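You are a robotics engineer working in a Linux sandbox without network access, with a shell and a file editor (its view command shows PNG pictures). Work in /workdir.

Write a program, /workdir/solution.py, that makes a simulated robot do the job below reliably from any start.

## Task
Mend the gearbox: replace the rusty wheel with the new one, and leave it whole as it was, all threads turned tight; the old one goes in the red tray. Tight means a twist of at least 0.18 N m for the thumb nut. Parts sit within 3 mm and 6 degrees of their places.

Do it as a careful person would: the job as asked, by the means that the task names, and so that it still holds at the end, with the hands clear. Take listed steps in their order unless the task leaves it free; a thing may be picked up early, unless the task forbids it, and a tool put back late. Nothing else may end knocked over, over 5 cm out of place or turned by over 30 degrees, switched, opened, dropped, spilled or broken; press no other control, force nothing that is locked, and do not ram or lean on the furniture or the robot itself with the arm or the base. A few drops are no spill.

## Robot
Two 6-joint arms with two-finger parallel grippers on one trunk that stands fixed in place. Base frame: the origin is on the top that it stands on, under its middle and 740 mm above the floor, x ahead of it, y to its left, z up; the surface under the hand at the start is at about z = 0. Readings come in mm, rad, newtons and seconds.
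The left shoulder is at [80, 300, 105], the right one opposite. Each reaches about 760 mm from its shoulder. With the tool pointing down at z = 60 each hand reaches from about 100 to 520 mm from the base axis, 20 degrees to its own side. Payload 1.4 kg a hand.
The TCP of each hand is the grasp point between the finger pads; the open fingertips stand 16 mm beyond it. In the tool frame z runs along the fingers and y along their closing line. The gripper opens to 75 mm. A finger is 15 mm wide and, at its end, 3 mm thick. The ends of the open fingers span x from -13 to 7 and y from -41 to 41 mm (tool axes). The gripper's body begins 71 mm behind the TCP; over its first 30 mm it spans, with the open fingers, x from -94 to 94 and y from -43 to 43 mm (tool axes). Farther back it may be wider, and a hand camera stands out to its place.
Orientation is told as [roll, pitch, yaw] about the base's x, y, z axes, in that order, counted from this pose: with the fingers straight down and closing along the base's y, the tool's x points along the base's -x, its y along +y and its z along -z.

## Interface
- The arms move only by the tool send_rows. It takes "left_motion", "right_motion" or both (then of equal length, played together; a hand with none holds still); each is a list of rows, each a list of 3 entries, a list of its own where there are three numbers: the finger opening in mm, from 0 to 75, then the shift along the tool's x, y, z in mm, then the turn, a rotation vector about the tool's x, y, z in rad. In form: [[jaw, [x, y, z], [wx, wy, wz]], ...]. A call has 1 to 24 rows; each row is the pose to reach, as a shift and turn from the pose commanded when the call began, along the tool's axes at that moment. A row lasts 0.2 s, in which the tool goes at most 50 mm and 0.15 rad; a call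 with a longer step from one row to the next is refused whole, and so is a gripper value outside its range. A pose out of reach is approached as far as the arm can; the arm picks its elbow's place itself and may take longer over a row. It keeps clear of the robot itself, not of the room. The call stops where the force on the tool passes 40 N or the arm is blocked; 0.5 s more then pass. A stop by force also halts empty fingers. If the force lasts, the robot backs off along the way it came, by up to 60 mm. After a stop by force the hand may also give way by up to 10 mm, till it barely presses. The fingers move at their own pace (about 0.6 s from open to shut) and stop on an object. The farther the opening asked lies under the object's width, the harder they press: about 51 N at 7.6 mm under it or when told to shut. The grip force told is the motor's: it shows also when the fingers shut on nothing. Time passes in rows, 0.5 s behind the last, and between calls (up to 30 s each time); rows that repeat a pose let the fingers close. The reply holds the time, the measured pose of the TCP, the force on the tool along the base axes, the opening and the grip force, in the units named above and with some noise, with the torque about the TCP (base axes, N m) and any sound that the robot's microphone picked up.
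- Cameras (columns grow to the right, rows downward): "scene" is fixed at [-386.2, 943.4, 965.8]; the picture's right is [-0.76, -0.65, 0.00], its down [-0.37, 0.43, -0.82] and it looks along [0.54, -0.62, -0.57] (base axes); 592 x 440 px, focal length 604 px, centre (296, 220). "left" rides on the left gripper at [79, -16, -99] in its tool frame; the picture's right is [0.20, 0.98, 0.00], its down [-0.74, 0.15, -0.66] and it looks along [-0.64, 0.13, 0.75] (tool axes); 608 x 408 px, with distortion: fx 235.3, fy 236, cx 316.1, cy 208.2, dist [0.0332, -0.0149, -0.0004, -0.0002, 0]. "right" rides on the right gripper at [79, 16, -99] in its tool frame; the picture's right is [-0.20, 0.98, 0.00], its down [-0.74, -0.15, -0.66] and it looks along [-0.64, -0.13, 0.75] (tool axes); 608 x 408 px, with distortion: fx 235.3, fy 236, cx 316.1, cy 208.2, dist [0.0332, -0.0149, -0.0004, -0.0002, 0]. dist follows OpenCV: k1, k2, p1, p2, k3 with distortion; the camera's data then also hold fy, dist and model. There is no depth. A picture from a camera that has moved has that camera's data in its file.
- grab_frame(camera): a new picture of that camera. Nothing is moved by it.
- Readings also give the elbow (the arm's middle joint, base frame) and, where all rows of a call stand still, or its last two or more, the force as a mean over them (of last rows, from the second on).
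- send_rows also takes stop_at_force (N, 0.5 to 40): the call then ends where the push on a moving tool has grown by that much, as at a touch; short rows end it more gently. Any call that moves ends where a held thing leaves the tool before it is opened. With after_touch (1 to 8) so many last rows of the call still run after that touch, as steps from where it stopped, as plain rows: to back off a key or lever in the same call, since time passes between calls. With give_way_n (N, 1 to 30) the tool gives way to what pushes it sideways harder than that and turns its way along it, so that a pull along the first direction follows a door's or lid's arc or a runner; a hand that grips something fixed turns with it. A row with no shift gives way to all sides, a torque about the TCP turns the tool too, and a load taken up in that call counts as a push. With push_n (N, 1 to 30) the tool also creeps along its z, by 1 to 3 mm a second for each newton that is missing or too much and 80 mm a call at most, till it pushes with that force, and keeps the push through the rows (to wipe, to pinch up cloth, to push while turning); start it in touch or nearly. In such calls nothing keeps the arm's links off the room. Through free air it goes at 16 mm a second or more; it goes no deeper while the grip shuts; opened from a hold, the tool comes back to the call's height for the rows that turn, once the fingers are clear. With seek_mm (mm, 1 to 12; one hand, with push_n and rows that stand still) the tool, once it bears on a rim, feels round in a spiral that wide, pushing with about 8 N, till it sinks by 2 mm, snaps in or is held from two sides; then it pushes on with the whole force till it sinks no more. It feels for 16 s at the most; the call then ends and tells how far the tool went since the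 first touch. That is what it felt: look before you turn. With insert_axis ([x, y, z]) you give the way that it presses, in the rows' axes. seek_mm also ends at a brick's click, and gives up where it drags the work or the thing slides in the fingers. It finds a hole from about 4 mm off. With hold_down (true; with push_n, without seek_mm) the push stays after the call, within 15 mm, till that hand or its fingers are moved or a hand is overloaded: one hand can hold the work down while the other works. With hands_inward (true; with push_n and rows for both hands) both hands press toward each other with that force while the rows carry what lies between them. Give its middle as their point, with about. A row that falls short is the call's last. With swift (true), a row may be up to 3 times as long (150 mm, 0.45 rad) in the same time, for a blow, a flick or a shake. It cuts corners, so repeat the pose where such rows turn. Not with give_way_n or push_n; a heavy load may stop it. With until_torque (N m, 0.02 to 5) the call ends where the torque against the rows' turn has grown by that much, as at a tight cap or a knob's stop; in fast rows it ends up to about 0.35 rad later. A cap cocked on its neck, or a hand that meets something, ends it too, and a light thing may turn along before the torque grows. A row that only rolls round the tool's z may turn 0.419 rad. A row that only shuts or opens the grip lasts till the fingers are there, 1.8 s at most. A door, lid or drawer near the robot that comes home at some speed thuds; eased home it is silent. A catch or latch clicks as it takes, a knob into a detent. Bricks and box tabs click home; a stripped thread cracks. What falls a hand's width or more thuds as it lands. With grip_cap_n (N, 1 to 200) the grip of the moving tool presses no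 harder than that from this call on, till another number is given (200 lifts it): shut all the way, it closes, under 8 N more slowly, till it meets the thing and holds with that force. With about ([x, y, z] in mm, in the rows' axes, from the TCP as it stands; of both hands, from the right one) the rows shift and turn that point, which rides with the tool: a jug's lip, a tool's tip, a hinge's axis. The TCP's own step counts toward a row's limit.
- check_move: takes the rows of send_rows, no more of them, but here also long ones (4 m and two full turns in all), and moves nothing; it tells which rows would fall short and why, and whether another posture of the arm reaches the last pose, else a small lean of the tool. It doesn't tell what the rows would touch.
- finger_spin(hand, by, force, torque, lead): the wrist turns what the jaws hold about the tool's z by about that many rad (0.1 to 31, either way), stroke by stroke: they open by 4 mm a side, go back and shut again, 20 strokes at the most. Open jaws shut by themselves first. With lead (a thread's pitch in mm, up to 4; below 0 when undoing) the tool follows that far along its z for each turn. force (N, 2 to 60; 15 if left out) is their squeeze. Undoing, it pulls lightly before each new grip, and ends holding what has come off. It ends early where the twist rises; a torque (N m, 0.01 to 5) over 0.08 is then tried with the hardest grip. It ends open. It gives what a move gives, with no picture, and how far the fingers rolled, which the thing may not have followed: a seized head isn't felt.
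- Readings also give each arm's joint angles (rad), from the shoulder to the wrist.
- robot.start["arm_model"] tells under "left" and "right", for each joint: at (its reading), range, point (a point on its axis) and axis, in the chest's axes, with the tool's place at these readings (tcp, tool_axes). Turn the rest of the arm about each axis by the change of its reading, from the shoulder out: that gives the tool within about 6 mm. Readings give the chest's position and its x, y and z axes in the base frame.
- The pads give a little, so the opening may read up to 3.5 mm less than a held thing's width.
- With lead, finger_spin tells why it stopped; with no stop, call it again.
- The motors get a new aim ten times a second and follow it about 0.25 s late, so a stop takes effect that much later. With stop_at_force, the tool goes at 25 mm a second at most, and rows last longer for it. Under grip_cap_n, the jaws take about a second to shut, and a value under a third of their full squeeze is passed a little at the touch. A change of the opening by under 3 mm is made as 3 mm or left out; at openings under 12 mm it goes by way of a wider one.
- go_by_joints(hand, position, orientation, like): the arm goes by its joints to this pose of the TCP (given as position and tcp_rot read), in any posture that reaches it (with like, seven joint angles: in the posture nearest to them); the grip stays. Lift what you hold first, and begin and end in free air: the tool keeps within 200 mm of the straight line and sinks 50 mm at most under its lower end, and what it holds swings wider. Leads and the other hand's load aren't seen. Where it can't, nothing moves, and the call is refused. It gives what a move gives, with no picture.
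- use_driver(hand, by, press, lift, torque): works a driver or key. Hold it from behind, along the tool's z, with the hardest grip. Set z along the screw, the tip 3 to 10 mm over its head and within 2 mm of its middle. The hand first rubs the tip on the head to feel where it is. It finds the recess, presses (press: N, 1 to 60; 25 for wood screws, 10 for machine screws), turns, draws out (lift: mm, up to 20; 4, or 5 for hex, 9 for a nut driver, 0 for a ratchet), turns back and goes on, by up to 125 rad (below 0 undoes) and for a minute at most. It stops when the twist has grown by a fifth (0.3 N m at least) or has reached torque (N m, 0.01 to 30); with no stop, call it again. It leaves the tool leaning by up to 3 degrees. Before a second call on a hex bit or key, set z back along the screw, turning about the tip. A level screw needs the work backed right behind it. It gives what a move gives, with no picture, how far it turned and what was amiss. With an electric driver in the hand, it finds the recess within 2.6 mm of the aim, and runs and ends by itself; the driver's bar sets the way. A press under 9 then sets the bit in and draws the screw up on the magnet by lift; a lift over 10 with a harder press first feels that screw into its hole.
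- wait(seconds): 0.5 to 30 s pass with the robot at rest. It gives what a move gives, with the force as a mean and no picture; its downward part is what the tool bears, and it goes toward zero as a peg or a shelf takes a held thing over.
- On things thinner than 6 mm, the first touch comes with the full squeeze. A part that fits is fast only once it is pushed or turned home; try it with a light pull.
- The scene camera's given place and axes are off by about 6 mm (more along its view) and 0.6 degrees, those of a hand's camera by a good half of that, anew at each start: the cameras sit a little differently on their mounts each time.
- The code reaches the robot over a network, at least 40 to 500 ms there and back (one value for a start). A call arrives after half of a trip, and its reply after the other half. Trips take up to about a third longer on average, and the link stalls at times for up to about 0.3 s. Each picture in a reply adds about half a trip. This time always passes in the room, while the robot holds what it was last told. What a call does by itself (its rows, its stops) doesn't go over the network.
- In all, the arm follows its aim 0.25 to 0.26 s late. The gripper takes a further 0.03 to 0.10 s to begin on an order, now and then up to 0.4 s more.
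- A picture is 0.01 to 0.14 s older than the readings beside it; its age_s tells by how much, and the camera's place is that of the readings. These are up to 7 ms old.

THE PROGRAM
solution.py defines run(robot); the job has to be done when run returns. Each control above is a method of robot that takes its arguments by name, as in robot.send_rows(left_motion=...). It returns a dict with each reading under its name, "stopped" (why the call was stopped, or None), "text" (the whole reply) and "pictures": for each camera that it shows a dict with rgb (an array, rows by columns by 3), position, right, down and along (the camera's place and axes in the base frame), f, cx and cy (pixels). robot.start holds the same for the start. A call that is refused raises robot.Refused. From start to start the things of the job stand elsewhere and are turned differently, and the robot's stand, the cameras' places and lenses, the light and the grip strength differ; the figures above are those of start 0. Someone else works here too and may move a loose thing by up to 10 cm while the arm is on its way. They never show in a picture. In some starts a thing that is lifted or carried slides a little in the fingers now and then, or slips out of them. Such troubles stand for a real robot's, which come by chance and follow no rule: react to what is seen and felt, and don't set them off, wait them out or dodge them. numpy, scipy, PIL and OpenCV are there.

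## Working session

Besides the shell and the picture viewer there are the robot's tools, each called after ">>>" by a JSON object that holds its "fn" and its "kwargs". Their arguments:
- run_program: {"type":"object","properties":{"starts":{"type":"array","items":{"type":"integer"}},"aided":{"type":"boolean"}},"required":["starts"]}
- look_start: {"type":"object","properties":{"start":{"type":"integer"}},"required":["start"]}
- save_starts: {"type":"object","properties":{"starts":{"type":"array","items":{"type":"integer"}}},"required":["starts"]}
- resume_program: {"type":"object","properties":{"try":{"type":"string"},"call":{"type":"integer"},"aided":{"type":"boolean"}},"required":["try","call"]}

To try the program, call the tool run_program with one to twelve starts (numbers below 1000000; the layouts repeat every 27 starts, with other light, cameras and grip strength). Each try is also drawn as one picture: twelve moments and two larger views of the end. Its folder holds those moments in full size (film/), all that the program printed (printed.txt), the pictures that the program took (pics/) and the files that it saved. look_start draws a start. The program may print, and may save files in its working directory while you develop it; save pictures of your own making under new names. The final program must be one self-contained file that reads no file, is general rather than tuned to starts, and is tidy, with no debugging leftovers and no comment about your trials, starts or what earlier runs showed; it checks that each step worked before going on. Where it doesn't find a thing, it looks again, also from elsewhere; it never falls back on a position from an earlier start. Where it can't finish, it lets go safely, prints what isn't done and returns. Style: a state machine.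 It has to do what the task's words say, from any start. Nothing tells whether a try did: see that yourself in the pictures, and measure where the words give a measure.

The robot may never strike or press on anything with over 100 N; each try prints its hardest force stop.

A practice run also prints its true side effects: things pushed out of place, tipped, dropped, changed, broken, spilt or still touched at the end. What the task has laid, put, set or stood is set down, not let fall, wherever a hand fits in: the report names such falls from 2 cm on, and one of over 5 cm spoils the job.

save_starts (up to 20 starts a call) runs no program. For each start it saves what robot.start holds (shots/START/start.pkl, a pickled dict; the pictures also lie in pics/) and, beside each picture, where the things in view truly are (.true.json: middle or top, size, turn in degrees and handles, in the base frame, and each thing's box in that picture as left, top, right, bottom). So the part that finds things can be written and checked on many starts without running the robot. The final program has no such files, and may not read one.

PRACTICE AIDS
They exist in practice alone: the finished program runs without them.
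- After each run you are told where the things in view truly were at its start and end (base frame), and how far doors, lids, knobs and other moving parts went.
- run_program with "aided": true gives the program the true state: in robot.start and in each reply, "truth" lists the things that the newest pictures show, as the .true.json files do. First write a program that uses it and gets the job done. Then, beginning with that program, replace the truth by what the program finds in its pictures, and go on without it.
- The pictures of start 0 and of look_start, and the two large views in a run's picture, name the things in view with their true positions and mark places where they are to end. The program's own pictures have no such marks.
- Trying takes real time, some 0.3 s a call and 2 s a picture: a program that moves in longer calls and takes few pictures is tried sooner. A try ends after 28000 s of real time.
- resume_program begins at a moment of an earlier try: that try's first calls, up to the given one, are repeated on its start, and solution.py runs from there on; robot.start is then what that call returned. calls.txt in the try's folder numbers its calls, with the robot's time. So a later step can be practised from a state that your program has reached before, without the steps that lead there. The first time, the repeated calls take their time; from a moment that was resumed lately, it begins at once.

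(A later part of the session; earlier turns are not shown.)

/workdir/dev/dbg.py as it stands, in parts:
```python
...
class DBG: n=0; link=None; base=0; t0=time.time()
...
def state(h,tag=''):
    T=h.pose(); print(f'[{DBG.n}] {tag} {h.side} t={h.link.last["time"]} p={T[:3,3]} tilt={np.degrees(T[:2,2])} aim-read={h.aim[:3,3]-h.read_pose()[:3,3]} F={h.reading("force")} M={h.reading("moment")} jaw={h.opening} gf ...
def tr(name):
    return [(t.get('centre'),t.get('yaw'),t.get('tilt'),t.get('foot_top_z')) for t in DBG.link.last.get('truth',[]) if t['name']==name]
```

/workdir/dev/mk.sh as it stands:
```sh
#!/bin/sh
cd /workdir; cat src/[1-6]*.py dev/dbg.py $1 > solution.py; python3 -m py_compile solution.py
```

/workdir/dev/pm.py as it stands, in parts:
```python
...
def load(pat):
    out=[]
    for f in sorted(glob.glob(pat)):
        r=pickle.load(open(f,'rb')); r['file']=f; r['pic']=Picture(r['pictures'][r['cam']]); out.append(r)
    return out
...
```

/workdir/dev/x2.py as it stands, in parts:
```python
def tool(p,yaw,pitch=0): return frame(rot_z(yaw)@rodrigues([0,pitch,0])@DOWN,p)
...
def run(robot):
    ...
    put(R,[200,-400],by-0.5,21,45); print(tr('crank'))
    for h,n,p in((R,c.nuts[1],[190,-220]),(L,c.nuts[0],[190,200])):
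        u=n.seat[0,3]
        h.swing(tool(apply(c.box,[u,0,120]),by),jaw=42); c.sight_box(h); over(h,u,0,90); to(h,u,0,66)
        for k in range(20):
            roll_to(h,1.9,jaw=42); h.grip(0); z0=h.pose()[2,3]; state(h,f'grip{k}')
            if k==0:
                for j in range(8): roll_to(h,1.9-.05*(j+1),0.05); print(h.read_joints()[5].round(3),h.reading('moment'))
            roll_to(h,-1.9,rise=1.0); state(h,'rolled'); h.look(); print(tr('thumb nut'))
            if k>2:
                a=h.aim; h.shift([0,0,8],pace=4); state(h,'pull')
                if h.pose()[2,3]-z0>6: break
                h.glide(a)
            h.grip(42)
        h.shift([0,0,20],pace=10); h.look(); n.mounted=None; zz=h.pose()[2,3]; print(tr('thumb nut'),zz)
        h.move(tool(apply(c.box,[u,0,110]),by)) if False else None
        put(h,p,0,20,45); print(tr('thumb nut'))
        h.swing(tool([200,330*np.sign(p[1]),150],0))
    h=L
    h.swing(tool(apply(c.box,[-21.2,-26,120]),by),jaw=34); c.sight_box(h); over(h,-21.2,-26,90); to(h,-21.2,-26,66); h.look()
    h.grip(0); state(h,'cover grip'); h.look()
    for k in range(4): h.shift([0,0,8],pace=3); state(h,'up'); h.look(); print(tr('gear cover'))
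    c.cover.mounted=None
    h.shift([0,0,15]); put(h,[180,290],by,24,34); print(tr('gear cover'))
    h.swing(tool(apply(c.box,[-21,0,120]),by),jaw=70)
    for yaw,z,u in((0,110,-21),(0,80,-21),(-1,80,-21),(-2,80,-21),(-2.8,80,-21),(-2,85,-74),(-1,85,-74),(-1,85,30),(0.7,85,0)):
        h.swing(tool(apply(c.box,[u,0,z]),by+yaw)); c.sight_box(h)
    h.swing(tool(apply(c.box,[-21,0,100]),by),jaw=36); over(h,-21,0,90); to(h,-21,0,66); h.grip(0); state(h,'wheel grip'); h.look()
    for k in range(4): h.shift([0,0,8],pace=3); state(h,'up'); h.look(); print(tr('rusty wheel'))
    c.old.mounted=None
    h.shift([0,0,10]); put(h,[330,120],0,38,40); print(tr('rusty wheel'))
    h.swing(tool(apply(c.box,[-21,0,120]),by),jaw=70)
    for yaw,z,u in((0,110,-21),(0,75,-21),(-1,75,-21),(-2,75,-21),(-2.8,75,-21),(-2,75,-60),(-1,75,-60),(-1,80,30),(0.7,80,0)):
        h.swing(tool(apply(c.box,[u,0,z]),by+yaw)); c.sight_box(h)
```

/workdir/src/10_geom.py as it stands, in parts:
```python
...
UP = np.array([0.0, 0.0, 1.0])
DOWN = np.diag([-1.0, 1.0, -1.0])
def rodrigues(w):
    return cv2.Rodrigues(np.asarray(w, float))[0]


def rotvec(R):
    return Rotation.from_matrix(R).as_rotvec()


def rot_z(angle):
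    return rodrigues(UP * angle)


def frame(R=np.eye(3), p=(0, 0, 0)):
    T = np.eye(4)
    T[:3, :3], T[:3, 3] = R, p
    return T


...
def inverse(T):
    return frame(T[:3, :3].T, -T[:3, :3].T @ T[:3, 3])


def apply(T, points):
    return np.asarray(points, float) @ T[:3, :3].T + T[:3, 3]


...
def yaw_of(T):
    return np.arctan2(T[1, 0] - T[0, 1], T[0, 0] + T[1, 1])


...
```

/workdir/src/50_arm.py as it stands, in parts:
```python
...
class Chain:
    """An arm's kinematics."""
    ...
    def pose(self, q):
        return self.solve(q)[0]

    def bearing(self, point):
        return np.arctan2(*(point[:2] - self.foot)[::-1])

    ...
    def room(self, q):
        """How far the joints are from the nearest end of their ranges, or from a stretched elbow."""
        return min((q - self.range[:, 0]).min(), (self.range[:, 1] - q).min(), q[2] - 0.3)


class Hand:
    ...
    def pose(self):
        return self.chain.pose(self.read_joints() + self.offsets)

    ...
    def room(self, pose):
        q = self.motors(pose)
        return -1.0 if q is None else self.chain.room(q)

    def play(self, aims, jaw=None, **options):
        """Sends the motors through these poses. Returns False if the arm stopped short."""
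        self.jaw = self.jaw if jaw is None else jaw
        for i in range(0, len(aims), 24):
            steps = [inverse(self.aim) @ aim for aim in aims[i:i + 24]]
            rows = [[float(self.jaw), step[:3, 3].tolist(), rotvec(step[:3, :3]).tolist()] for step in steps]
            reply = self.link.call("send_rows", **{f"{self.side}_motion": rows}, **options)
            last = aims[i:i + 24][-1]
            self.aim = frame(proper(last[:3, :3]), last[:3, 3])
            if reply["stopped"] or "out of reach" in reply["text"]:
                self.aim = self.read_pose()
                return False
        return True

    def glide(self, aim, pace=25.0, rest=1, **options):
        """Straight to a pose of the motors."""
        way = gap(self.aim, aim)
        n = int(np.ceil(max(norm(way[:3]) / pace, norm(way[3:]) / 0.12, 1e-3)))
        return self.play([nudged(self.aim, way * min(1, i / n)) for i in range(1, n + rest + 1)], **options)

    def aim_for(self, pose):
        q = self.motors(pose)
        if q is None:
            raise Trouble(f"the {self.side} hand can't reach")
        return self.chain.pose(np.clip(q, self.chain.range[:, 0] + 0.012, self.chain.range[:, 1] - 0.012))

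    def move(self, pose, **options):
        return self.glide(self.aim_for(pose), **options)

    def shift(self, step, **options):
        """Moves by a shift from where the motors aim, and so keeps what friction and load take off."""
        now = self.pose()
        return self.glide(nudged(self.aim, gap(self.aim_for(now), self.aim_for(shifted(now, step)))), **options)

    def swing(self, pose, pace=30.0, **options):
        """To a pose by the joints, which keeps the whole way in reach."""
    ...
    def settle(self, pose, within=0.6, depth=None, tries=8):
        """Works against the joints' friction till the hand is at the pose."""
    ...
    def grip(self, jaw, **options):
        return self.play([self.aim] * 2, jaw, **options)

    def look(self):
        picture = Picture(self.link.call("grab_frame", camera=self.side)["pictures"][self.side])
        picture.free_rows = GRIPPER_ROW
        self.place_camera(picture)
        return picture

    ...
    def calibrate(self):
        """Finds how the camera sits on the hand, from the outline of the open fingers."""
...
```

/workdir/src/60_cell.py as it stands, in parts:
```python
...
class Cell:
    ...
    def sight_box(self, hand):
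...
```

```bash
cd /workdir && grep -v sight runs/011_start0/printed.txt | cut -c1-200 | sed -n 18,200p | sed -e 's/aim-read/a-r/; s/ gf=.*//' | grep -v "^\[.*grip[0-9]" | head -150
```

```text
[22] pre right t=31.9 p=[ 199.23 -399.57   27.29] tilt=[-0.17 -0.07] a-r=[ 0.87 -0.41 -0.28] F=[-0.5, -1.2, 1.1] M=[0.01, 0.08, 0.03] jaw=25.2
[23] down right t=33.6 p=[ 200.07 -400.29   19.91] tilt=[-0.06 -0.15] a-r=[ 0.21  0.26 -2.81] F=[0.7, -1.3, 3.2] M=[-0.04, 0.04, 0.02] jaw=25.2
[([242.0, -425.0, 19.0], -109.0, 11, [-20.0, 58.0])]
[37] over right t=45.9 p=[ 214.96 -106.89   90.29] tilt=[-0.09  0.11] a-r=[ 0.81 -0.52 -0.34] F=[-0.1, -0.1, -1.1] M=[-0.01, -0.02, -0.02] jaw=42.0
[40] at right t=49.4 p=[ 214.87 -107.46   66.34] tilt=[-0.08  0.05] a-r=[ 0.86 -0.95 -1.81] F=[1.6, 1.4, 0.2] M=[-0.01, 0.01, 0.04] jaw=42.0
1.86 [0.16, 0.11, -0.09]
1.815 [0.24, 0.04, -0.14]
1.763 [-0.02, 0.28, -0.09]
1.711 [0.16, 0.1, -0.07]
1.661 [-0.06, 0.1, -0.07]
1.612 [-0.24, 0.24, -0.1]
1.566 [-0.4, 0.07, -0.09]
1.515 [-0.44, 0.16, -0.05]
[51] rolled right t=61.4 p=[ 216.19 -106.58   67.9 ] tilt=[-0.27 -0.57] a-r=[ 1.09  5.25 -0.51] F=[-1.2, 2.3, 2.3] M=[0.33, -0.42, -0.09] jaw=28.7
[([215.0, 43.0, 55.0], -91.0, 0, [46.0, 64.0]), ([212.0, -105.0, 56.0], 123.0, 0, [47.0, 64.0])]
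[56] rolled right t=69.6 p=[ 216.15 -106.35   67.9 ] tilt=[-0.34 -0.67] a-r=[1.32 5.15 0.59] F=[-0.5, 0.4, 0.3] M=[0.58, -0.45, -0.11] jaw=28.3
[([215.0, 43.0, 55.0], -91.0, 0, [46.0, 64.0]), ([212.0, -105.0, 56.0], -42.0, 0, [48.0, 65.0])]
[61] rolled right t=77.4 p=[ 215.27 -105.88   68.54] tilt=[-0.36 -0.71] a-r=[1.95 4.65 0.79] F=[0.1, 0.3, -0.8] M=[0.72, -0.57, -0.09] jaw=29.0
[([215.0, 43.0, 55.0], -91.0, 0, [46.0, 64.0]), ([212.0, -105.0, 57.0], 153.0, 0, [49.0, 66.0])]
[66] rolled right t=85.2 p=[ 215.79 -106.27   69.89] tilt=[-0.52 -0.54] a-r=[1.58 5.05 0.49] F=[-1.6, -0.1, 2.3] M=[0.29, -0.46, -0.07] jaw=28.3
[([215.0, 43.0, 55.0], -91.0, 0, [46.0, 64.0]), ([212.0, -105.0, 58.0], -12.0, 0, [49.0, 66.0])]
[68] pull right t=87.0 p=[ 215.13 -106.59   70.4 ] tilt=[-0.54 -0.82] a-r=[2.38 5.44 8.  ] F=[-0.9, -1.7, -7.0] M=[0.23, -0.31, -0.1] jaw=28.3
[73] rolled right t=95.5 p=[ 215.88 -106.44   70.48] tilt=[-0.52 -0.75] a-r=[1.51 5.05 0.79] F=[0.0, 1.4, -1.1] M=[0.67, -0.48, -0.09] jaw=28.7
[([215.0, 43.0, 55.0], -91.0, 0, [46.0, 64.0]), ([212.0, -105.0, 58.0], -176.0, 0, [50.0, 67.0])]
[75] pull right t=97.2 p=[ 215.17 -106.45   70.78] tilt=[-0.62 -1.02] a-r=[2.21 5.14 8.5 ] F=[-1.6, -4.5, -7.0] M=[0.41, -0.39, -0.06] jaw=28.7
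[80] rolled right t=105.8 p=[ 215.16 -105.61   71.48] tilt=[-0.51 -0.74] a-r=[2.34 4.35 0.89] F=[1.8, 2.7, 1.1] M=[0.11, -0.26, -0.13] jaw=28.3
[([215.0, 43.0, 55.0], -91.0, 0, [46.0, 64.0]), ([212.0, -105.0, 59.0], 19.0, 0, [51.0, 68.0])]
[82] pull right t=107.6 p=[ 214.88 -106.6    71.82] tilt=[-0.65 -1.02] a-r=[2.53 5.44 8.5 ] F=[-2.2, -2.6, -7.7] M=[0.29, -0.26, -0.05] jaw=28.3
[87] rolled right t=116.2 p=[ 215.79 -106.08   72.58] tilt=[-0.65 -0.75] a-r=[1.77 4.95 0.79] F=[-3.5, -3.3, 0.0] M=[0.74, -0.49, -0.06] jaw=28.7
[([215.0, 43.0, 55.0], -91.0, 0, [46.0, 64.0]), ([212.0, -105.0, 60.0], -145.0, 0, [51.0, 68.0])]
[89] pull right t=117.9 p=[ 215.39 -106.99   72.91] tilt=[-0.8  -1.02] a-r=[2.06 5.75 8.4 ] F=[-0.3, -0.9, -6.3] M=[0.42, -0.4, -0.07] jaw=28.7
[94] rolled right t=126.4 p=[ 215.22 -105.69   73.33] tilt=[-0.66 -1.  ] a-r=[2.3  4.45 0.89] F=[-0.7, -0.4, 0.8] M=[0.64, -0.53, -0.13] jaw=28.3
[([215.0, 43.0, 55.0], -91.0, 0, [46.0, 64.0]), ([212.0, -105.0, 60.0], 49.0, 0, [52.0, 69.0])]
[96] pull right t=128.2 p=[ 215.26 -106.3    73.74] tilt=[-0.78 -1.23] a-r=[2.19 5.25 8.5 ] F=[-1.5, -3.2, -6.0] M=[0.43, -0.37, -0.07] jaw=28.3
[101] rolled right t=137.0 p=[ 215.48 -105.58   74.73] tilt=[-0.44 -1.06] a-r=[2.13 4.46 0.59] F=[-1.6, -2.8, -0.4] M=[0.8, -0.5, -0.09] jaw=29.0
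[([215.0, 43.0, 55.0], -91.0, 0, [46.0, 64.0]), ([212.0, -105.0, 61.0], -115.0, 0, [53.0, 70.0])]
[103] pull right t=138.8 p=[ 215.21 -106.7    74.76] tilt=[-0.67 -1.24] a-r=[2.32 5.55 8.5 ] F=[-1.9, -3.1, -7.6] M=[0.46, -0.44, -0.1] jaw=29.0
[108] rolled right t=147.3 p=[ 215.75 -106.1    74.95] tilt=[-0.46 -0.65] a-r=[1.75 4.86 1.49] F=[-0.4, 0.7, 0.2] M=[0.48, -0.49, -0.08] jaw=28.3
[([215.0, 43.0, 55.0], -91.0, 0, [46.0, 64.0]), ([212.0, -105.0, 62.0], 80.0, 0, [53.0, 70.0])]
[110] pull right t=149.0 p=[ 215.29 -106.76   75.43] tilt=[-0.6  -0.91] a-r=[2.25 5.55 8.99] F=[-1.8, -3.0, -7.3] M=[0.42, -0.47, -0.04] jaw=28.3
[115] rolled right t=157.6 p=[ 216.44 -105.97   76.44] tilt=[-0.55 -0.83] a-r=[1.18 4.76 0.89] F=[1.9, 3.9, 0.9] M=[-0.03, -0.06, -0.05] jaw=28.7
[([215.0, 43.0, 55.0], -91.0, 0, [46.0, 64.0]), ([212.0, -105.0, 63.0], -84.0, 0, [54.0, 71.0])]
[117] pull right t=159.3 p=[ 217.81 -101.88   82.86] tilt=[-0.11 -0.15] a-r=[-0.32  0.85  2.69] F=[0.1, -0.5, -1.0] M=[0.01, 0.0, 0.02] jaw=28.7
[([215.0, 43.0, 55.0], -91.0, 0, [46.0, 64.0]), ([214.0, -100.0, 89.0], -83.0, 1, [80.0, 98.0])] 102.77860371601076
[123] pre right t=168.9 p=[ 190.09 -219.97   26.67] tilt=[ 0.2  -0.05] a-r=[-0.81 -0.59 -0.61] F=[2.6, 2.3, 0.8] M=[-0.04, 0.02, -0.01] jaw=28.7
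[124] down right t=170.6 p=[ 190.7  -219.12   20.18] tilt=[0.43 0.06] a-r=[-1.5  -1.48 -4.03] F=[-0.3, -0.2, 6.1] M=[-0.05, -0.01, -0.01] jaw=28.7
[([215.0, 43.0, 55.0], -91.0, 0, [46.0, 64.0]), ([189.0, -217.0, 9.0], 123.0, 0, [0.0, 17.0])]
[140] over left t=185.7 p=[214.22  43.38  89.73] tilt=[-0.11 -0.07] a-r=[ 0.71 -0.74  0.05] F=[-0.9, 1.4, -1.1] M=[-0.04, 0.02, -0.04] jaw=42.0
[142] at left t=188.3 p=[214.15  43.01  66.77] tilt=[ 0.04 -0.32] a-r=[ 0.62  0.45 -2.97] F=[1.0, -0.3, 0.9] M=[0.01, 0.02, 0.0] jaw=42.0
-1.844 [0.12, 0.14, 0.15]
-1.826 [0.06, -0.01, -0.18]
-1.772 [0.31, 0.08, -0.1]
-1.719 [0.28, 0.04, -0.09]
-1.669 [0.48, 0.18, -0.13]
-1.622 [0.49, 0.34, -0.15]
-1.57 [0.42, 0.19, -0.09]
-1.51 [-0.31, -0.02, -0.06]
[153] rolled left t=202.3 p=[213.41  41.47  64.36] tilt=[-0.62  0.01] a-r=[ 1.62  2.17 -0.17] F=[0.6, -1.4, 0.5] M=[-0.38, -0.46, -0.07] jaw=28.3
[([215.0, 43.0, 56.0], 112.0, 0, [47.0, 64.0]), ([189.0, -217.0, 9.0], 123.0, 0, [0.0, 17.0])]
[158] rolled left t=210.1 p=[212.77  41.4   64.42] tilt=[-0.66  0.05] a-r=[2.12 2.39 0.83] F=[-1.8, 1.1, -1.5] M=[-0.55, -0.4, -0.03] jaw=29.0
[([215.0, 43.0, 56.0], -49.0, 0, [48.0, 65.0]), ([189.0, -217.0, 9.0], 123.0, 0, [0.0, 17.0])]
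[163] rolled left t=217.8 p=[213.43  41.45  64.92] tilt=[-0.62  0.01] a-r=[1.62 2.21 1.23] F=[-0.5, 0.2, -1.0] M=[-0.43, -0.24, -0.08] jaw=28.3
[([215.0, 43.0, 57.0], 148.0, 0, [49.0, 66.0]), ([189.0, -217.0, 9.0], 123.0, 0, [0.0, 17.0])]
[168] rolled left t=225.6 p=[213.52  41.52  66.52] tilt=[-0.4  -0.09] a-r=[1.53 2.24 0.63] F=[-0.8, 0.8, -0.4] M=[0.0, -0.03, -0.07] jaw=28.7
[([215.0, 43.0, 58.0], -11.0, 0, [49.0, 66.0]), ([189.0, -217.0, 9.0], 123.0, 0, [0.0, 17.0])]
[170] pull left t=227.1 p=[213.05  42.31  66.96] tilt=[-0.64  0.13] a-r=[1.91 1.45 8.22] F=[-0.5, 0.1, -6.0] M=[-0.15, -0.02, -0.03] jaw=28.7
[175] rolled left t=235.8 p=[213.6   41.53  67.62] tilt=[-0.43  0.05] a-r=[1.33 2.16 0.53] F=[2.3, -3.3, 0.7] M=[0.02, 0.05, -0.06] jaw=29.0
[([215.0, 43.0, 58.0], -172.0, 0, [50.0, 67.0]), ([189.0, -217.0, 9.0], 123.0, 0, [0.0, 17.0])]
[177] pull left t=237.3 p=[213.    42.64  67.94] tilt=[-0.59  0.25] a-r=[2.12 1.07 8.32] F=[-1.9, 0.1, -7.9] M=[-0.14, 0.0, -0.06] jaw=29.0
[182] rolled left t=245.9 p=[212.75  41.05  68.69] tilt=[-0.49  0.12] a-r=[2.13 2.58 0.53] F=[-2.9, 2.0, -2.3] M=[-0.51, -0.31, -0.07] jaw=28.3
[([215.0, 43.0, 59.0], 27.0, 0, [51.0, 68.0]), ([189.0, -217.0, 9.0], 123.0, 0, [0.0, 17.0])]
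[184] pull left t=247.4 p=[212.71  42.49  69.08] tilt=[-0.61  0.27] a-r=[2.22 1.3  8.02] F=[-1.7, 0.2, -7.3] M=[-0.2, 0.0, 0.0] jaw=28.3
[189] rolled left t=256.0 p=[213.14  41.35  69.52] tilt=[-0.32 -0.02] a-r=[1.73 2.41 0.73] F=[3.5, -6.0, 1.4] M=[0.1, 0.06, -0.06] jaw=28.7
[([215.0, 43.0, 60.0], -132.0, 0, [51.0, 68.0]), ([189.0, -217.0, 9.0], 123.0, 0, [0.0, 17.0])]
[191] pull left t=257.6 p=[212.66  42.12  69.66] tilt=[-0.5   0.15] a-r=[2.32 1.82 8.52] F=[-1.8, 0.6, -7.3] M=[-0.11, 0.04, -0.05] jaw=28.7
[196] rolled left t=266.9 p=[213.65  41.28  70.35] tilt=[-0.66  0.06] a-r=[1.43 2.43 0.93] F=[0.3, -1.0, 1.3] M=[-0.51, -0.53, -0.06] jaw=28.7
[([215.0, 43.0, 61.0], 67.0, 0, [52.0, 69.0]), ([189.0, -217.0, 9.0], 123.0, 0, [0.0, 17.0])]
[198] pull left t=268.4 p=[212.92  42.41  70.94] tilt=[-0.83  0.34] a-r=[2.12 1.34 8.32] F=[-1.6, 1.0, -5.5] M=[-0.31, -0.17, -0.08] jaw=28.7
[203] rolled left t=276.9 p=[213.81  41.91  72.06] tilt=[-0.5   0.14] a-r=[1.24 1.85 0.13] F=[-2.7, 1.3, -0.4] M=[-0.46, -0.32, -0.07] jaw=28.3
[([215.0, 43.0, 61.0], -93.0, 0, [53.0, 70.0]), ([189.0, -217.0, 9.0], 123.0, 0, [0.0, 17.0])]
[205] pull left t=278.5 p=[213.48  43.07  72.12] tilt=[-0.61  0.44] a-r=[1.43 0.77 8.12] F=[-4.6, 3.5, -8.6] M=[-0.2, -0.1, -0.06] jaw=28.3
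[210] rolled left t=287.5 p=[214.27  42.29  72.26] tilt=[-0.45  0.18] a-r=[0.74 1.58 0.93] F=[0.2, -1.8, 0.2] M=[-0.42, -0.49, -0.03] jaw=28.7
[([215.0, 43.0, 62.0], 107.0, 0, [53.0, 70.0]), ([189.0, -217.0, 9.0], 123.0, 0, [0.0, 17.0])]
[212] pull left t=289.1 p=[213.79  43.02  72.41] tilt=[-0.6   0.43] a-r=[1.13 0.89 8.82] F=[-1.0, -0.2, -5.9] M=[-0.23, -0.1, -0.04] jaw=28.7
[217] rolled left t=297.6 p=[214.31  41.75  74.47] tilt=[-0.48 -0.  ] a-r=[ 0.54  2.1  -0.17] F=[0.0, -2.7, 0.2] M=[-0.02, -0.04, -0.06] jaw=28.7
[([215.0, 43.0, 63.0], -55.0, 0, [55.0, 72.0]), ([189.0, -217.0, 9.0], 123.0, 0, [0.0, 17.0])]
[219] pull left t=299.1 p=[212.86  43.92  78.94] tilt=[-0.71  0.32] a-r=[ 2.03 -0.09  3.22] F=[-0.2, 0.7, -1.2] M=[-0.04, 0.0, -0.01] jaw=28.7
   [224] send_rows: stopped in row 8 (left hand): the held thing left the tool; the commanded pose is now the measured one
[224] rolled left t=307.2 p=[191.82  51.83  79.88] tilt=[-5.19  2.06] a-r=[0. 0. 0.] F=[-2.3, -0.2, 1.5] M=[-0.08, -0.02, -0.02] jaw=0.0
[([214.0, 43.0, 62.0], -66.0, 0, [54.0, 71.0]), ([189.0, -217.0, 9.0], 123.0, 0, [0.0, 17.0])]
[226] pull left t=308.8 p=[190.75  50.74  86.81] tilt=[-5.77  2.03] a-r=[1.09 1.11 0.89] F=[-0.4, 1.1, -0.5] M=[-0.06, 0.02, 0.02] jaw=0.0
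[([214.0, 43.0, 62.0], -66.0, 0, [54.0, 71.0]), ([189.0, -217.0, 9.0], 123.0, 0, [0.0, 17.0])] 105.80641745079241
[232] pre left t=315.2 p=[189.74 200.5   26.26] tilt=[-0.09 -0.19] a-r=[-0.64  0.5  -1.09] F=[-0.2, -2.2, 1.8] M=[0.01, 0.07, 0.04] jaw=0.0
[233] down left t=316.9 p=[189.06 200.72  16.55] tilt=[-0.   -0.19] a-r=[-0.03  0.39 -1.37] F=[-0.3, -1.7, 0.2] M=[0.02, 0.0, -0.01] jaw=0.0
[([214.0, 43.0, 62.0], -66.0, 0, [54.0, 71.0]), ([189.0, -217.0, 9.0], 123.0, 0, [0.0, 17.0])]
[250] over left t=333.9 p=[188.85  -8.86  90.54] tilt=[ 0.05 -0.23] a-r=[-0.19 -0.17 -0.64] F=[-0.3, 1.6, -0.7] M=[-0.05, -0.03, -0.04] jaw=34.6
[252] at left t=336.6 p=[188.19  -8.71  66.25] tilt=[ 0.17 -0.38] a-r=[ 0.66 -0.22 -3.13] F=[0.6, -0.3, 0.3] M=[0.02, 0.03, -0.04] jaw=34.6
[254] cover grip left t=338.1 p=[188.67  -8.42  65.42] tilt=[ 0.02 -0.25] a-r=[ 0.06 -0.52 -2.43] F=[-0.6, 1.4, 0.5] M=[0.0, -0.02, 0.02] jaw=16.8
[256] up left t=339.9 p=[188.45  -7.86  68.82] tilt=[-0.14 -0.01] a-r=[ 0.24 -1.08  2.27] F=[-0.4, 1.1, -2.2] M=[-0.04, 0.02, 0.0] jaw=16.8
[([205.0, -30.0, 56.0], -91.0, 0, [44.0, 68.0])]
[258] up left t=341.6 p=[187.88  -8.07  72.85] tilt=[-0.33  0.46] a-r=[ 0.72 -0.75  6.36] F=[-1.1, 1.7, -4.0] M=[-0.16, 0.08, 0.0] jaw=16.8
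[([205.0, -30.0, 60.0], -91.0, 1, [47.0, 72.0])]
[260] up left t=343.3 p=[187.94  -7.83  73.35] tilt=[-0.78  1.29] a-r=[ 0.71 -0.92 13.86] F=[-1.5, 2.6, -7.9] M=[-0.41, 0.2, 0.01] jaw=16.8
[([205.0, -31.0, 60.0], -91.0, 1, [47.0, 72.0])]
[262] up left t=345.0 p=[188.68  -8.32  75.13] tilt=[-0.79  1.62] a-r=[-0.01 -0.69 20.25] F=[-2.2, 4.5, -12.3] M=[-0.56, 0.17, -0.03] jaw=17.1
[([206.0, -31.0, 60.0], -91.0, 2, [48.0, 73.0])]
   [265] send_rows: stopped in row 12 (left hand): the held thing left the tool; the commanded pose is now the measured one
   [267] send_rows: left hand out of reach, approached as far as the arm can: row 3 (row 3: the arm would meet the robot's body; short by 4.0 mm and 0.0 rad)
   [268] send_rows: left hand out of reach, approached as far as the arm can: row 1 (row 1: the arm would meet the robot's body; short by 14.0 mm and 0.0 rad)
[268] pre left t=352.2 p=[188.88 277.15  57.88] tilt=[-0.46 -0.29] a-r=[0. 0. 0.] F=[1.0, -0.7, 0.2] M=[0.01, 0.01, 0.0] jaw=0.0
   [269] send_rows: left hand out of reach, approached as far as the arm can: row 2 (row 2: the arm would meet the robot's body; short by 4.0 mm and 0.0 rad)
[269] down left t=353.3 p=[188.05 277.32  56.28] tilt=[-0.57 -0.29] a-r=[0. 0. 0.] F=[1.1, -1.3, 0.8] M=[0.04, -0.02, 0.01] jaw=0.0
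[([225.0, 138.0, 73.0], -147.0, 23, [31.0, 116.0])]
Traceback (most recent call last):
  File "solution.py", line 795, in run
    self.reckon(hand)
    ~~~~~~~~~~~^^^^^^
  File "solution.py", line 705, in reckon
    e = offsets(self.box, hand, q, relative)
  File "solution.py", line 699, in offsets
    return hand.chain.joints(box @ relative) - q
           ~~~~~~~~~~~~~~~~~~~~~~~~~~~~~~~~~~^~~
TypeError: unsupported operand type(s) for -: 'NoneType' and 'float'
```

View /workdir/runs/011_start0/film.png

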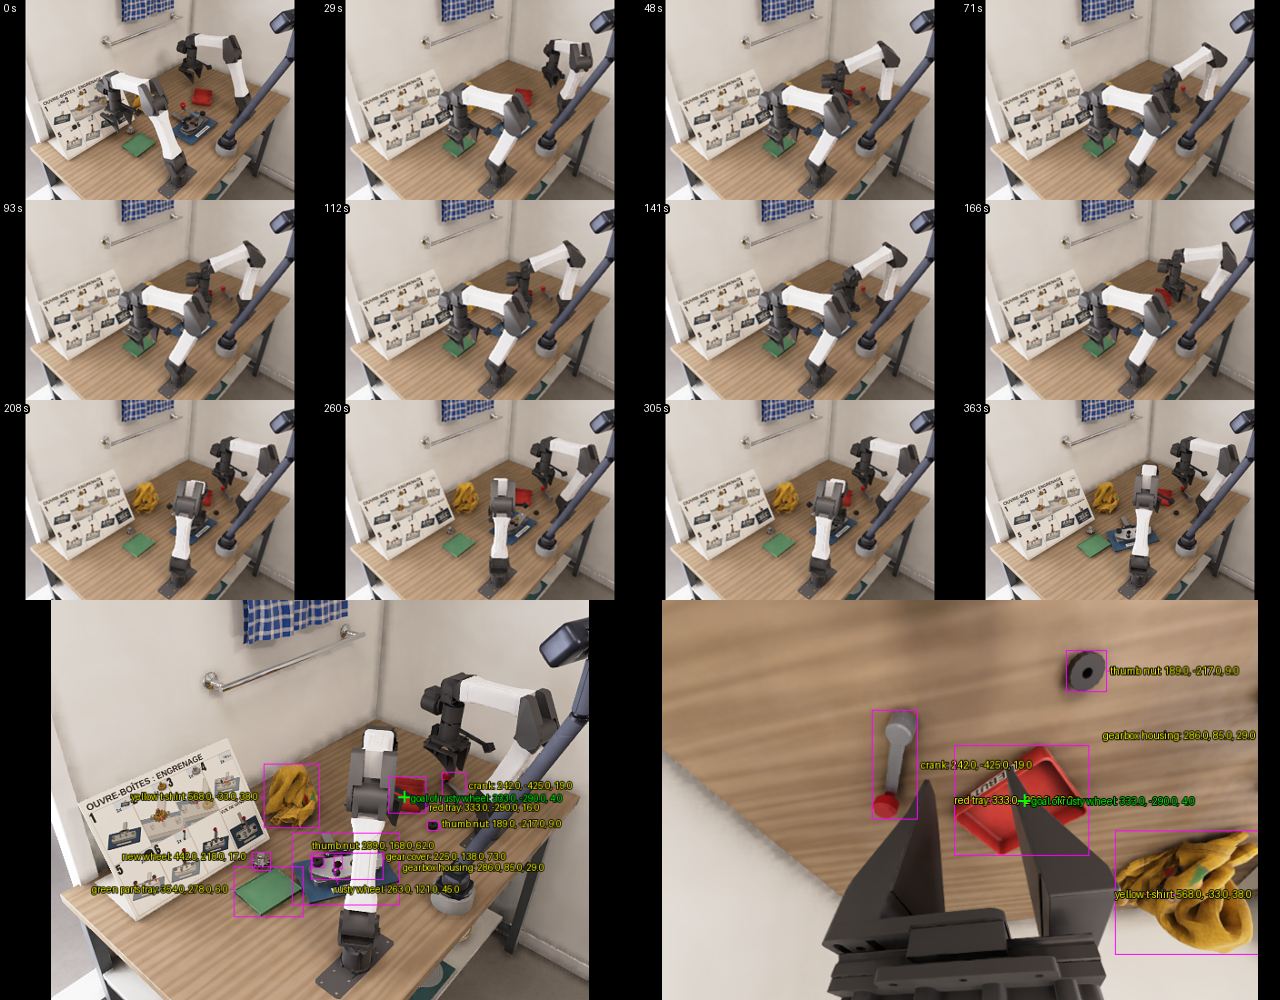

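```bash
cd /workdir && cat > dev/core.py <<'EOF'
import glob,pickle,sys,os
src=''.join(open(f).read() for f in sorted(glob.glob('/workdir/src/[1-9]*.py')))
exec(compile(src,'core','exec'))
np.set_printoptions(precision=2,suppress=True,linewidth=200)
EOF
cat > /tmp/a.py <<'EOF'
exec(open('/workdir/dev/core.py').read())
S=pickle.load(open('/workdir/shots/0/start.pkl','rb'))
for side in ('left','right'):
    ch=Chain(S['arm_model'][side],np.array(S['chest position']))
    print(ch.axes,ch.points,ch.tool,ch.range,ch.at)
    print('ecc',(ch.points[5]-ch.tool[:3,3])@ch.tool[:3,:3], ch.axes[5]@ch.tool[:3,:3])
EOF
python3 /tmp/a.py; grep -v sight runs/011_start0/printed.txt | sed -n 14,40p | cut -c1-200;  grep "grip" runs/011_start0/printed.txt | cut -c1-200 | head -30
```

```text
[[ 0.    0.   -1.  ]
 [ 0.01  1.    0.  ]
 [ 0.01  1.    0.  ]
 [ 0.01  1.    0.  ]
 [ 1.   -0.01 -0.01]
 [ 0.01  0.01  1.  ]] [[ 60.2 299.8  64.2]
 [ 80.2 299.6 105.1]
 [192.4 298.8 344.1]
 [444.3 296.8 356. ]
 [482.7 296.6 281.4]
 [442.7 296.7 246.7]] [[ -1.     0.    -0.01 396.8 ]
 [  0.     1.    -0.01 296.1 ]
 [  0.01  -0.01  -1.   116.4 ]
 [  0.     0.     0.     1.  ]] [[-2.58  3.02]
 [-1.54  2.06]
 [ 0.03  3.05]
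 [-1.54  1.54]
 [ 0.03  3.11]
 [-2.06  2.06]] [0.01 0.44 1.33 1.39 1.57 0.01]
ecc [ -44.01   -0.04 -130.95] [ 0. -0. -1.]
[[ 0.    0.    1.  ]
 [-0.01  1.    0.  ]
 [-0.01  1.    0.  ]
 [-0.01  1.    0.  ]
 [-1.   -0.01  0.03]
 [-0.03  0.   -1.  ]] [[  60.2 -300.2   64.2]
 [  80.2 -300.1  105.1]
 [ 195.5 -299.4  342.6]
 [ 447.1 -297.8  360.8]
 [ 484.5 -297.6  285.8]
 [ 444.  -297.8  251.6]] [[  -1.      0.01   -0.03  396.4 ]
 [   0.01    1.      0.   -297.1 ]
 [   0.03    0.     -1.    121.9 ]
 [   0.      0.      0.      1.  ]] [[-2.58  3.02]
 [-1.54  2.06]
 [ 0.03  3.05]
 [-1.54  1.54]
 [ 0.03  3.11]
 [-2.06  2.06]] [0.01 0.45 1.29 1.43 1.57 0.01]
ecc [ -43.97   -0.02 -130.98] [ 0. -0.  1.]
[14] over right t=18.2 p=[215.44 -55.31 104.44] tilt=[-0.29 -0.22] aim-read=[-0.34  0.65  0.74] F=[0.8, 1.0, 0.2] M=[0.01, 0.0, 0.02] jaw=45.1 gf=0.1
[16] at right t=21.1 p=[214.87 -54.78  70.07] tilt=[-0.19  0.09] aim-read=[ 0.84 -0.09 -2.2 ] F=[-1.0, 0.1, -0.4] M=[-0.02, 0.06, 0.03] jaw=45.1 gf=0.0
   [18] send_rows: heard: pop
[18] pull right t=25.2 p=[215.5  -54.88 103.63] tilt=[-0.65 -0.46] aim-read=[ 0.14 -0.11  4.25] F=[0.1, 0.4, -2.1] M=[0.01, 0.06, -0.01] jaw=25.2 gf=51.4
[22] pre right t=31.9 p=[ 199.23 -399.57   27.29] tilt=[-0.17 -0.07] aim-read=[ 0.87 -0.41 -0.28] F=[-0.5, -1.2, 1.1] M=[0.01, 0.08, 0.03] jaw=25.2 gf=51.2
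[23] down right t=33.6 p=[ 200.07 -400.29   19.91] tilt=[-0.06 -0.15] aim-read=[ 0.21  0.26 -2.81] F=[0.7, -1.3, 3.2] M=[-0.04, 0.04, 0.02] jaw=25.2 gf=51.0
[([242.0, -425.0, 19.0], -109.0, 11, [-20.0, 58.0])]
[37] over right t=45.9 p=[ 214.96 -106.89   90.29] tilt=[-0.09  0.11] aim-read=[ 0.81 -0.52 -0.34] F=[-0.1, -0.1, -1.1] M=[-0.01, -0.02, -0.02] jaw=42.0 gf=0.0
[40] at right t=49.4 p=[ 214.87 -107.46   66.34] tilt=[-0.08  0.05] aim-read=[ 0.86 -0.95 -1.81] F=[1.6, 1.4, 0.2] M=[-0.01, 0.01, 0.04] jaw=42.0 gf=0.0
[42] grip0 right t=51.9 p=[ 214.44 -105.61   65.68] tilt=[ 0.04 -0.04] aim-read=[-1.44 -1.45 -0.81] F=[-1.6, -0.8, -0.1] M=[0.18, -0.08, -0.06] jaw=28.7 gf=51.4
1.86 [0.16, 0.11, -0.09]
1.815 [0.24, 0.04, -0.14]
1.763 [-0.02, 0.28, -0.09]
1.711 [0.16, 0.1, -0.07]
1.661 [-0.06, 0.1, -0.07]
1.612 [-0.24, 0.24, -0.1]
1.566 [-0.4, 0.07, -0.09]
1.515 [-0.44, 0.16, -0.05]
[51] rolled right t=61.4 p=[ 216.19 -106.58   67.9 ] tilt=[-0.27 -0.57] aim-read=[ 1.09  5.25 -0.51] F=[-1.2, 2.3, 2.3] M=[0.33, -0.42, -0.09] jaw=28.7 gf=51.1
[([215.0, 43.0, 55.0], -91.0, 0, [46.0, 64.0]), ([212.0, -105.0, 56.0], 123.0, 0, [47.0, 64.0])]
[55] grip1 right t=67.2 p=[ 214.48 -106.12   65.05] tilt=[ 0.13 -0.08] aim-read=[-0.91 -1.75  0.69] F=[-0.1, 0.6, -0.3] M=[0.0, -0.09, -0.03] jaw=28.0 gf=51.1
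[56] rolled right t=69.6 p=[ 216.15 -106.35   67.9 ] tilt=[-0.34 -0.67] aim-read=[1.32 5.15 0.59] F=[-0.5, 0.4, 0.3] M=[0.58, -0.45, -0.11] jaw=28.3 gf=51.5
[([215.0, 43.0, 55.0], -91.0, 0, [46.0, 64.0]), ([212.0, -105.0, 56.0], -42.0, 0, [48.0, 65.0])]
[60] grip2 right t=74.9 p=[ 214.65 -106.22   66.08] tilt=[-0.06  0.01] aim-read=[-0.98 -1.55  0.59] F=[0.5, 0.2, 0.2] M=[-0.16, 0.01, 0.03] jaw=28.7 gf=50.8
[61] rolled right t=77.4 p=[ 215.27 -105.88   68.54] tilt=[-0.36 -0.71] aim-read=[1.95 4.65 0.79] F=[0.1, 0.3, -0.8] M=[0.72, -0.57, -0.09] jaw=29.0 gf=50.8
[([215.0, 43.0, 55.0], -91.0, 0, [46.0, 64.0]), ([212.0, -105.0, 57.0], 153.0, 0, [49.0, 66.0])]
[65] grip3 right t=82.8 p=[ 214.77 -106.22   68.1 ] tilt=[ 0.04 -0.16] aim-read=[-0.95 -1.65 -0.41] F=[1.4, 1.2, 0.4] M=[-0.09, 0.01, 0.07] jaw=28.0 gf=51.2
[42] grip0 right t=51.9 p=[ 214.44 -105.61   65.68] tilt=[ 0.04 -0.04] aim-read=[-1.44 -1.45 -0.81] F=[-1.6, -0.8, -0.1] M=[0.18, -0.08, -0.06] jaw=28.7 gf=51.4
[55] grip1 right t=67.2 p=[ 214.48 -106.12   65.05] tilt=[ 0.13 -0.08] aim-read=[-0.91 -1.75  0.69] F=[-0.1, 0.6, -0.3] M=[0.0, -0.09, -0.03] jaw=28.0 gf=51.1
[60] grip2 right t=74.9 p=[ 214.65 -106.22   66.08] tilt=[-0.06  0.01] aim-read=[-0.98 -1.55  0.59] F=[0.5, 0.2, 0.2] M=[-0.16, 0.01, 0.03] jaw=28.7 gf=50.8
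[65] grip3 right t=82.8 p=[ 214.77 -106.22   68.1 ] tilt=[ 0.04 -0.16] aim-read=[-0.95 -1.65 -0.41] F=[1.4, 1.2, 0.4] M=[-0.09, 0.01, 0.07] jaw=28.0 gf=51.2
[72] grip4 right t=93.0 p=[ 214.78 -106.34   68.52] tilt=[-0.03 -0.11] aim-read=[-1.02 -1.55  0.09] F=[1.3, 1.3, 1.1] M=[-0.1, 0.01, -0.01] jaw=28.7 gf=51.2
[79] grip5 right t=103.3 p=[ 214.89 -106.17   69.58] tilt=[-0.   -0.09] aim-read=[-0.99 -1.65  0.09] F=[1.5, 2.1, 0.9] M=[-0.1, 0.03, -0.02] jaw=28.3 gf=50.8
[86] grip6 right t=113.7 p=[ 214.89 -106.49   70.59] tilt=[-0.1  -0.03] aim-read=[-1.06 -1.25 -0.01] F=[1.4, 1.0, -0.1] M=[-0.05, -0.02, 0.03] jaw=28.7 gf=51.5
[93] grip7 right t=124.0 p=[ 214.9  -106.21   71.38] tilt=[-0.05  0.07] aim-read=[-1.13 -1.55  0.29] F=[1.0, 1.5, 0.0] M=[-0.07, -0.04, 0.05] jaw=28.3 gf=50.9
[100] grip8 right t=134.6 p=[ 214.68 -106.24   72.47] tilt=[ 0.15 -0.06] aim-read=[-0.6  -1.55  0.29] F=[0.4, 0.4, -0.8] M=[-0.04, -0.05, 0.03] jaw=28.7 gf=51.2
[107] grip9 right t=144.8 p=[ 214.63 -106.41   73.05] tilt=[ 0.03 -0.17] aim-read=[-0.67 -1.44  0.59] F=[1.4, 2.1, 0.2] M=[-0.11, 0.22, -0.01] jaw=28.3 gf=51.4
[114] grip10 right t=155.1 p=[ 214.33 -105.88   74.27] tilt=[-0.01 -0.05] aim-read=[-0.35 -1.84  0.49] F=[0.7, 1.3, 1.2] M=[-0.08, 0.01, 0.05] jaw=28.7 gf=50.6
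[144] grip0 left t=191.7 p=[216.31  43.03  64.67] tilt=[0.39 0.11] aim-read=[-0.78  1.35  0.13] F=[2.8, -1.6, 0.3] M=[0.29, 0.21, 0.03] jaw=28.3 gf=50.8
[157] grip1 left t=207.6 p=[216.66  43.4   64.82] tilt=[0.28 0.19] aim-read=[-1.18  1.07  0.93] F=[1.0, -0.2, 0.7] M=[-0.27, -0.04, 0.01] jaw=29.0 gf=51.3
[162] grip2 left t=215.3 p=[216.77  43.57  65.09] tilt=[ 0.28 -0.01] aim-read=[-1.28  0.99  1.53] F=[0.6, -1.3, -0.5] M=[0.26, 0.07, 0.08] jaw=28.3 gf=51.0
[167] grip3 left t=223.0 p=[216.39  43.63  66.86] tilt=[ 0.33 -0.13] aim-read=[-0.68  0.81  0.93] F=[0.6, -1.6, 0.6] M=[0.18, 0.11, 0.02] jaw=28.7 gf=50.8
[174] grip4 left t=233.2 p=[216.79  43.69  67.92] tilt=[ 0.31 -0.02] aim-read=[-1.17  0.94  0.73] F=[1.3, -1.3, 0.1] M=[0.24, 0.09, 0.07] jaw=29.0 gf=51.0
[181] grip5 left t=243.4 p=[216.35  43.72  68.99] tilt=[ 0.25 -0.14] aim-read=[-0.67  0.86  0.73] F=[1.1, -2.5, -0.1] M=[0.38, 0.07, 0.06] jaw=28.3 gf=51.3
[188] grip6 left t=253.4 p=[216.83  43.35  69.9 ] tilt=[ 0.23 -0.13] aim-read=[-1.27  1.18  0.83] F=[2.0, -1.4, 0.0] M=[0.07, 0.14, 0.03] jaw=28.7 gf=50.7
[195] grip7 left t=264.4 p=[216.26  43.41  71.16] tilt=[ 0.38 -0.25] aim-read=[-0.67  1.01  0.63] F=[1.2, -0.4, -0.1] M=[0.11, 0.08, 0.02] jaw=28.7 gf=50.9
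[202] grip8 left t=274.5 p=[215.84  43.46  72.43] tilt=[ 0.31 -0.  ] aim-read=[-0.27  1.13  0.13] F=[0.5, 0.1, -0.1] M=[0.05, 0.08, 0.0] jaw=28.3 gf=51.1
[209] grip9 left t=285.1 p=[215.68  43.29  72.4 ] tilt=[ 0.28 -0.02] aim-read=[-0.16  1.35  1.13] F=[0.4, -0.5, 0.3] M=[0.05, 0.02, 0.03] jaw=28.7 gf=51.0
[216] grip10 left t=295.1 p=[215.84  43.06  73.54] tilt=[ 0.24 -0.23] aim-read=[-0.26  1.68  1.13] F=[2.5, -2.5, -0.4] M=[0.24, 0.14, 0.04] jaw=28.7 gf=51.1
[223] grip11 left t=305.1 p=[216.76  43.73  75.22] tilt=[ 0.27 -0.22] aim-read=[-1.26  1.    0.53] F=[0.0, 0.2, 0.1] M=[-0.02, -0.03, 0.06] jaw=28.3 gf=50.8
[254] cover grip left t=338.1 p=[188.67  -8.42  65.42] tilt=[ 0.02 -0.25] aim-read=[ 0.06 -0.52 -2.43] F=[-0.6, 1.4, 0.5] M=[0.0, -0.02, 0.02] jaw=16.8 gf=51.1
```

```bash
cd /workdir && python3 - <<'EOF'
s=open('src/50_arm.py').read()
s=s.replace('''        self.jaw = self.jaw if jaw is None else jaw
        for i in range(0, len(aims), 24):
            steps = [inverse(self.aim) @ aim for aim in aims[i:i + 24]]
            rows = [[float(self.jaw), step[:3, 3].tolist(), rotvec(step[:3, :3]).tolist()] for step in steps]
''','''        jaws = np.broadcast_to(self.jaw if jaw is None else jaw, len(aims)).astype(float)
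        for i in range(0, len(aims), 24):
            steps = [inverse(self.aim) @ aim for aim in aims[i:i + 24]]
            rows = [[float(j), s[:3, 3].tolist(), rotvec(s[:3, :3]).tolist()] for j, s in zip(jaws[i:], steps)]
            self.jaw = rows[-1][0]
''')
open('src/50_arm.py','w').write(s)
EOF
cat > dev/x3.py <<'EOF'
def tool(p,yaw,pitch=0): return frame(rot_z(yaw)@rodrigues([0,pitch,0])@DOWN,p)
def roll_range(h,p):
    b=h.chain.bearing(p); ys=b+np.arange(-2.6,2.61,0.05); ok=np.array([h.room(tool(p,y))>0.05 for y in ys])
    runs=np.split(np.arange(len(ys)),np.flatnonzero(np.diff(ok))+1); r=max((r for r in runs if ok[r[0]]),key=len)
    return ys[r[0]],ys[r[-1]]
def arc(h,p,y0,y1,rise=0,pace=0.39):
    n=int(np.ceil(abs(y1-y0)/pace))
    return [h.aim_for(tool(p+UP*rise*i/n,y0+(y1-y0)*i/n)) for i in range(1,n+1)]
def run(robot):
    c=Cell(robot); L,R=c.left,c.right
    DBG.extra=lambda: dict(box=c.box)
    for h,sg in((L,1),(R,-1)):
        print(h.calibrate(),h.camera[:3,3])
        h.swing(tool([260,190*sg,165],-sg*1.2,-.15)); c.sight_box(h)
    by=yaw_of(c.box)+np.pi/2
    def over(h,u,v,z,yaw=0,tol=1.):
        for k in range(2):
            T=tool(apply(c.box,[u,v,z]),by+yaw); h.move(T); h.settle(T,tol); c.sight_box(h)
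        state(h,'over')
    def to(h,u,v,z,yaw=0,**k):
        T=tool(apply(c.box,[u,v,z]),by+yaw); h.move(T,pace=10); h.settle(T,**k); state(h,'at')
    def put(h,p,yaw,z,jaw,zc=110):
        h.swing(tool([*p,zc],yaw)); h.look(); h.move(tool([*p,z+8],yaw)); h.settle(tool([*p,z+6],yaw),1.5); state(h,'pre'); h.shift([0,0,-10],pace=3); state(h,'down'); h.look(); h.grip(jaw); h.shift([0,0,25],pace=10); h.look(); h.move(tool([*p,zc],yaw)); h.look()
    L.swing(tool([250,330,150],0))
    R.swing(tool(apply(c.box,[21,0,140]),by),jaw=45); c.sight_box(R); over(R,21.3,0,105); to(R,21.3,0,70)
    R.grip(0); R.shift([0,0,40],pace=5); state(R,'pull')
    c.crank.mounted=None
    put(R,[200,-400],by-0.5,21,45); print(tr('crank'))
    for h,n,spot in((R,c.nuts[1],[190,-220]),(L,c.nuts[0],[230,400])):
        u=n.seat[0,3]
        h.swing(tool(apply(c.box,[u,0,120]),by),jaw=42); c.sight_box(h); over(h,u,0,90); to(h,u,0,66)
        p=apply(c.box,[u,0,65]); y0,y1=roll_range(h,p); y=by; print('range',y0,y1)
        for k in range(20):
            A=arc(h,p,y,y0); h.play([h.aim]+A+A[-1:]*2,[40]*(len(A)+2)+[0]); state(h,f'grip{k}')
            rise=(y1-y0)/2/np.pi*1.25
            h.play(arc(h,p,y0,y1,rise)); p=p+UP*rise; y=y1; state(h,'rolled')
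            if k>8:
                z0=h.pose()[2,3]; a=h.aim; h.shift([0,0,8],pace=4); state(h,'pull')
                if h.pose()[2,3]-z0>2.5: break
                h.glide(a)
        h.shift([0,0,20],pace=10); h.look(); n.mounted=None; zz=h.pose()[2,3]; print(tr('thumb nut'),zz)
        put(h,spot,0,21,45); print(tr('thumb nut'))
        h.swing(tool([250,330*np.sign(spot[1]),150],0))
    h=L
    h.swing(tool(apply(c.box,[-21.2,-26,120]),by),jaw=34); c.sight_box(h); over(h,-21.2,-26,90); to(h,-21.2,-26,66); h.look()
    h.grip(0); state(h,'cover grip'); h.look()
    for k in range(4): h.shift([0,0,8],pace=3); state(h,'up'); h.look(); print(tr('gear cover'))
    if h.pose()[2,3]<88: return
    c.cover.mounted=None
    h.shift([0,0,15]); put(h,[200,170],by+1.57,24,34); print(tr('gear cover'))
    h.swing(tool(apply(c.box,[-21,0,120]),by),jaw=70)
    for yaw,z,u in((0,110,-21),(0,80,-21),(-1,80,-21),(-2,80,-21),(-2.8,80,-21),(-2,85,-74),(-1,85,-74),(-1,85,30),(0.7,85,0)):
        h.swing(tool(apply(c.box,[u,0,z]),by+yaw)); c.sight_box(h)
    h.swing(tool(apply(c.box,[-21,0,100]),by),jaw=36); over(h,-21,0,90); to(h,-21,0,66); h.grip(0); state(h,'wheel grip'); h.look()
    for k in range(4): h.shift([0,0,8],pace=3); state(h,'up'); h.look(); print(tr('rusty wheel'))
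    if h.pose()[2,3]<88: return
    c.old.mounted=None
    h.shift([0,0,10]); put(h,[370,120],0,38,40); print(tr('rusty wheel'))
    h.swing(tool(apply(c.box,[-21,0,120]),by),jaw=70)
    for yaw,z,u in((0,110,-21),(0,75,-21),(-1,75,-21),(-2,75,-21),(-2.8,75,-21),(-2,75,-60),(-1,75,-60),(-1,80,30),(0.7,80,0)):
        h.swing(tool(apply(c.box,[u,0,z]),by+yaw)); c.sight_box(h)
    for yaw,z in((0,60),(-1,60),(1,60),(-1.8,70),(0,100)):
        h.swing(tool([442,218,max(z,100)],yaw)); h.move(tool([442,218,z],yaw)); h.look()
EOF
sh dev/mk.sh dev/x3.py
```

```text
(no output)
```

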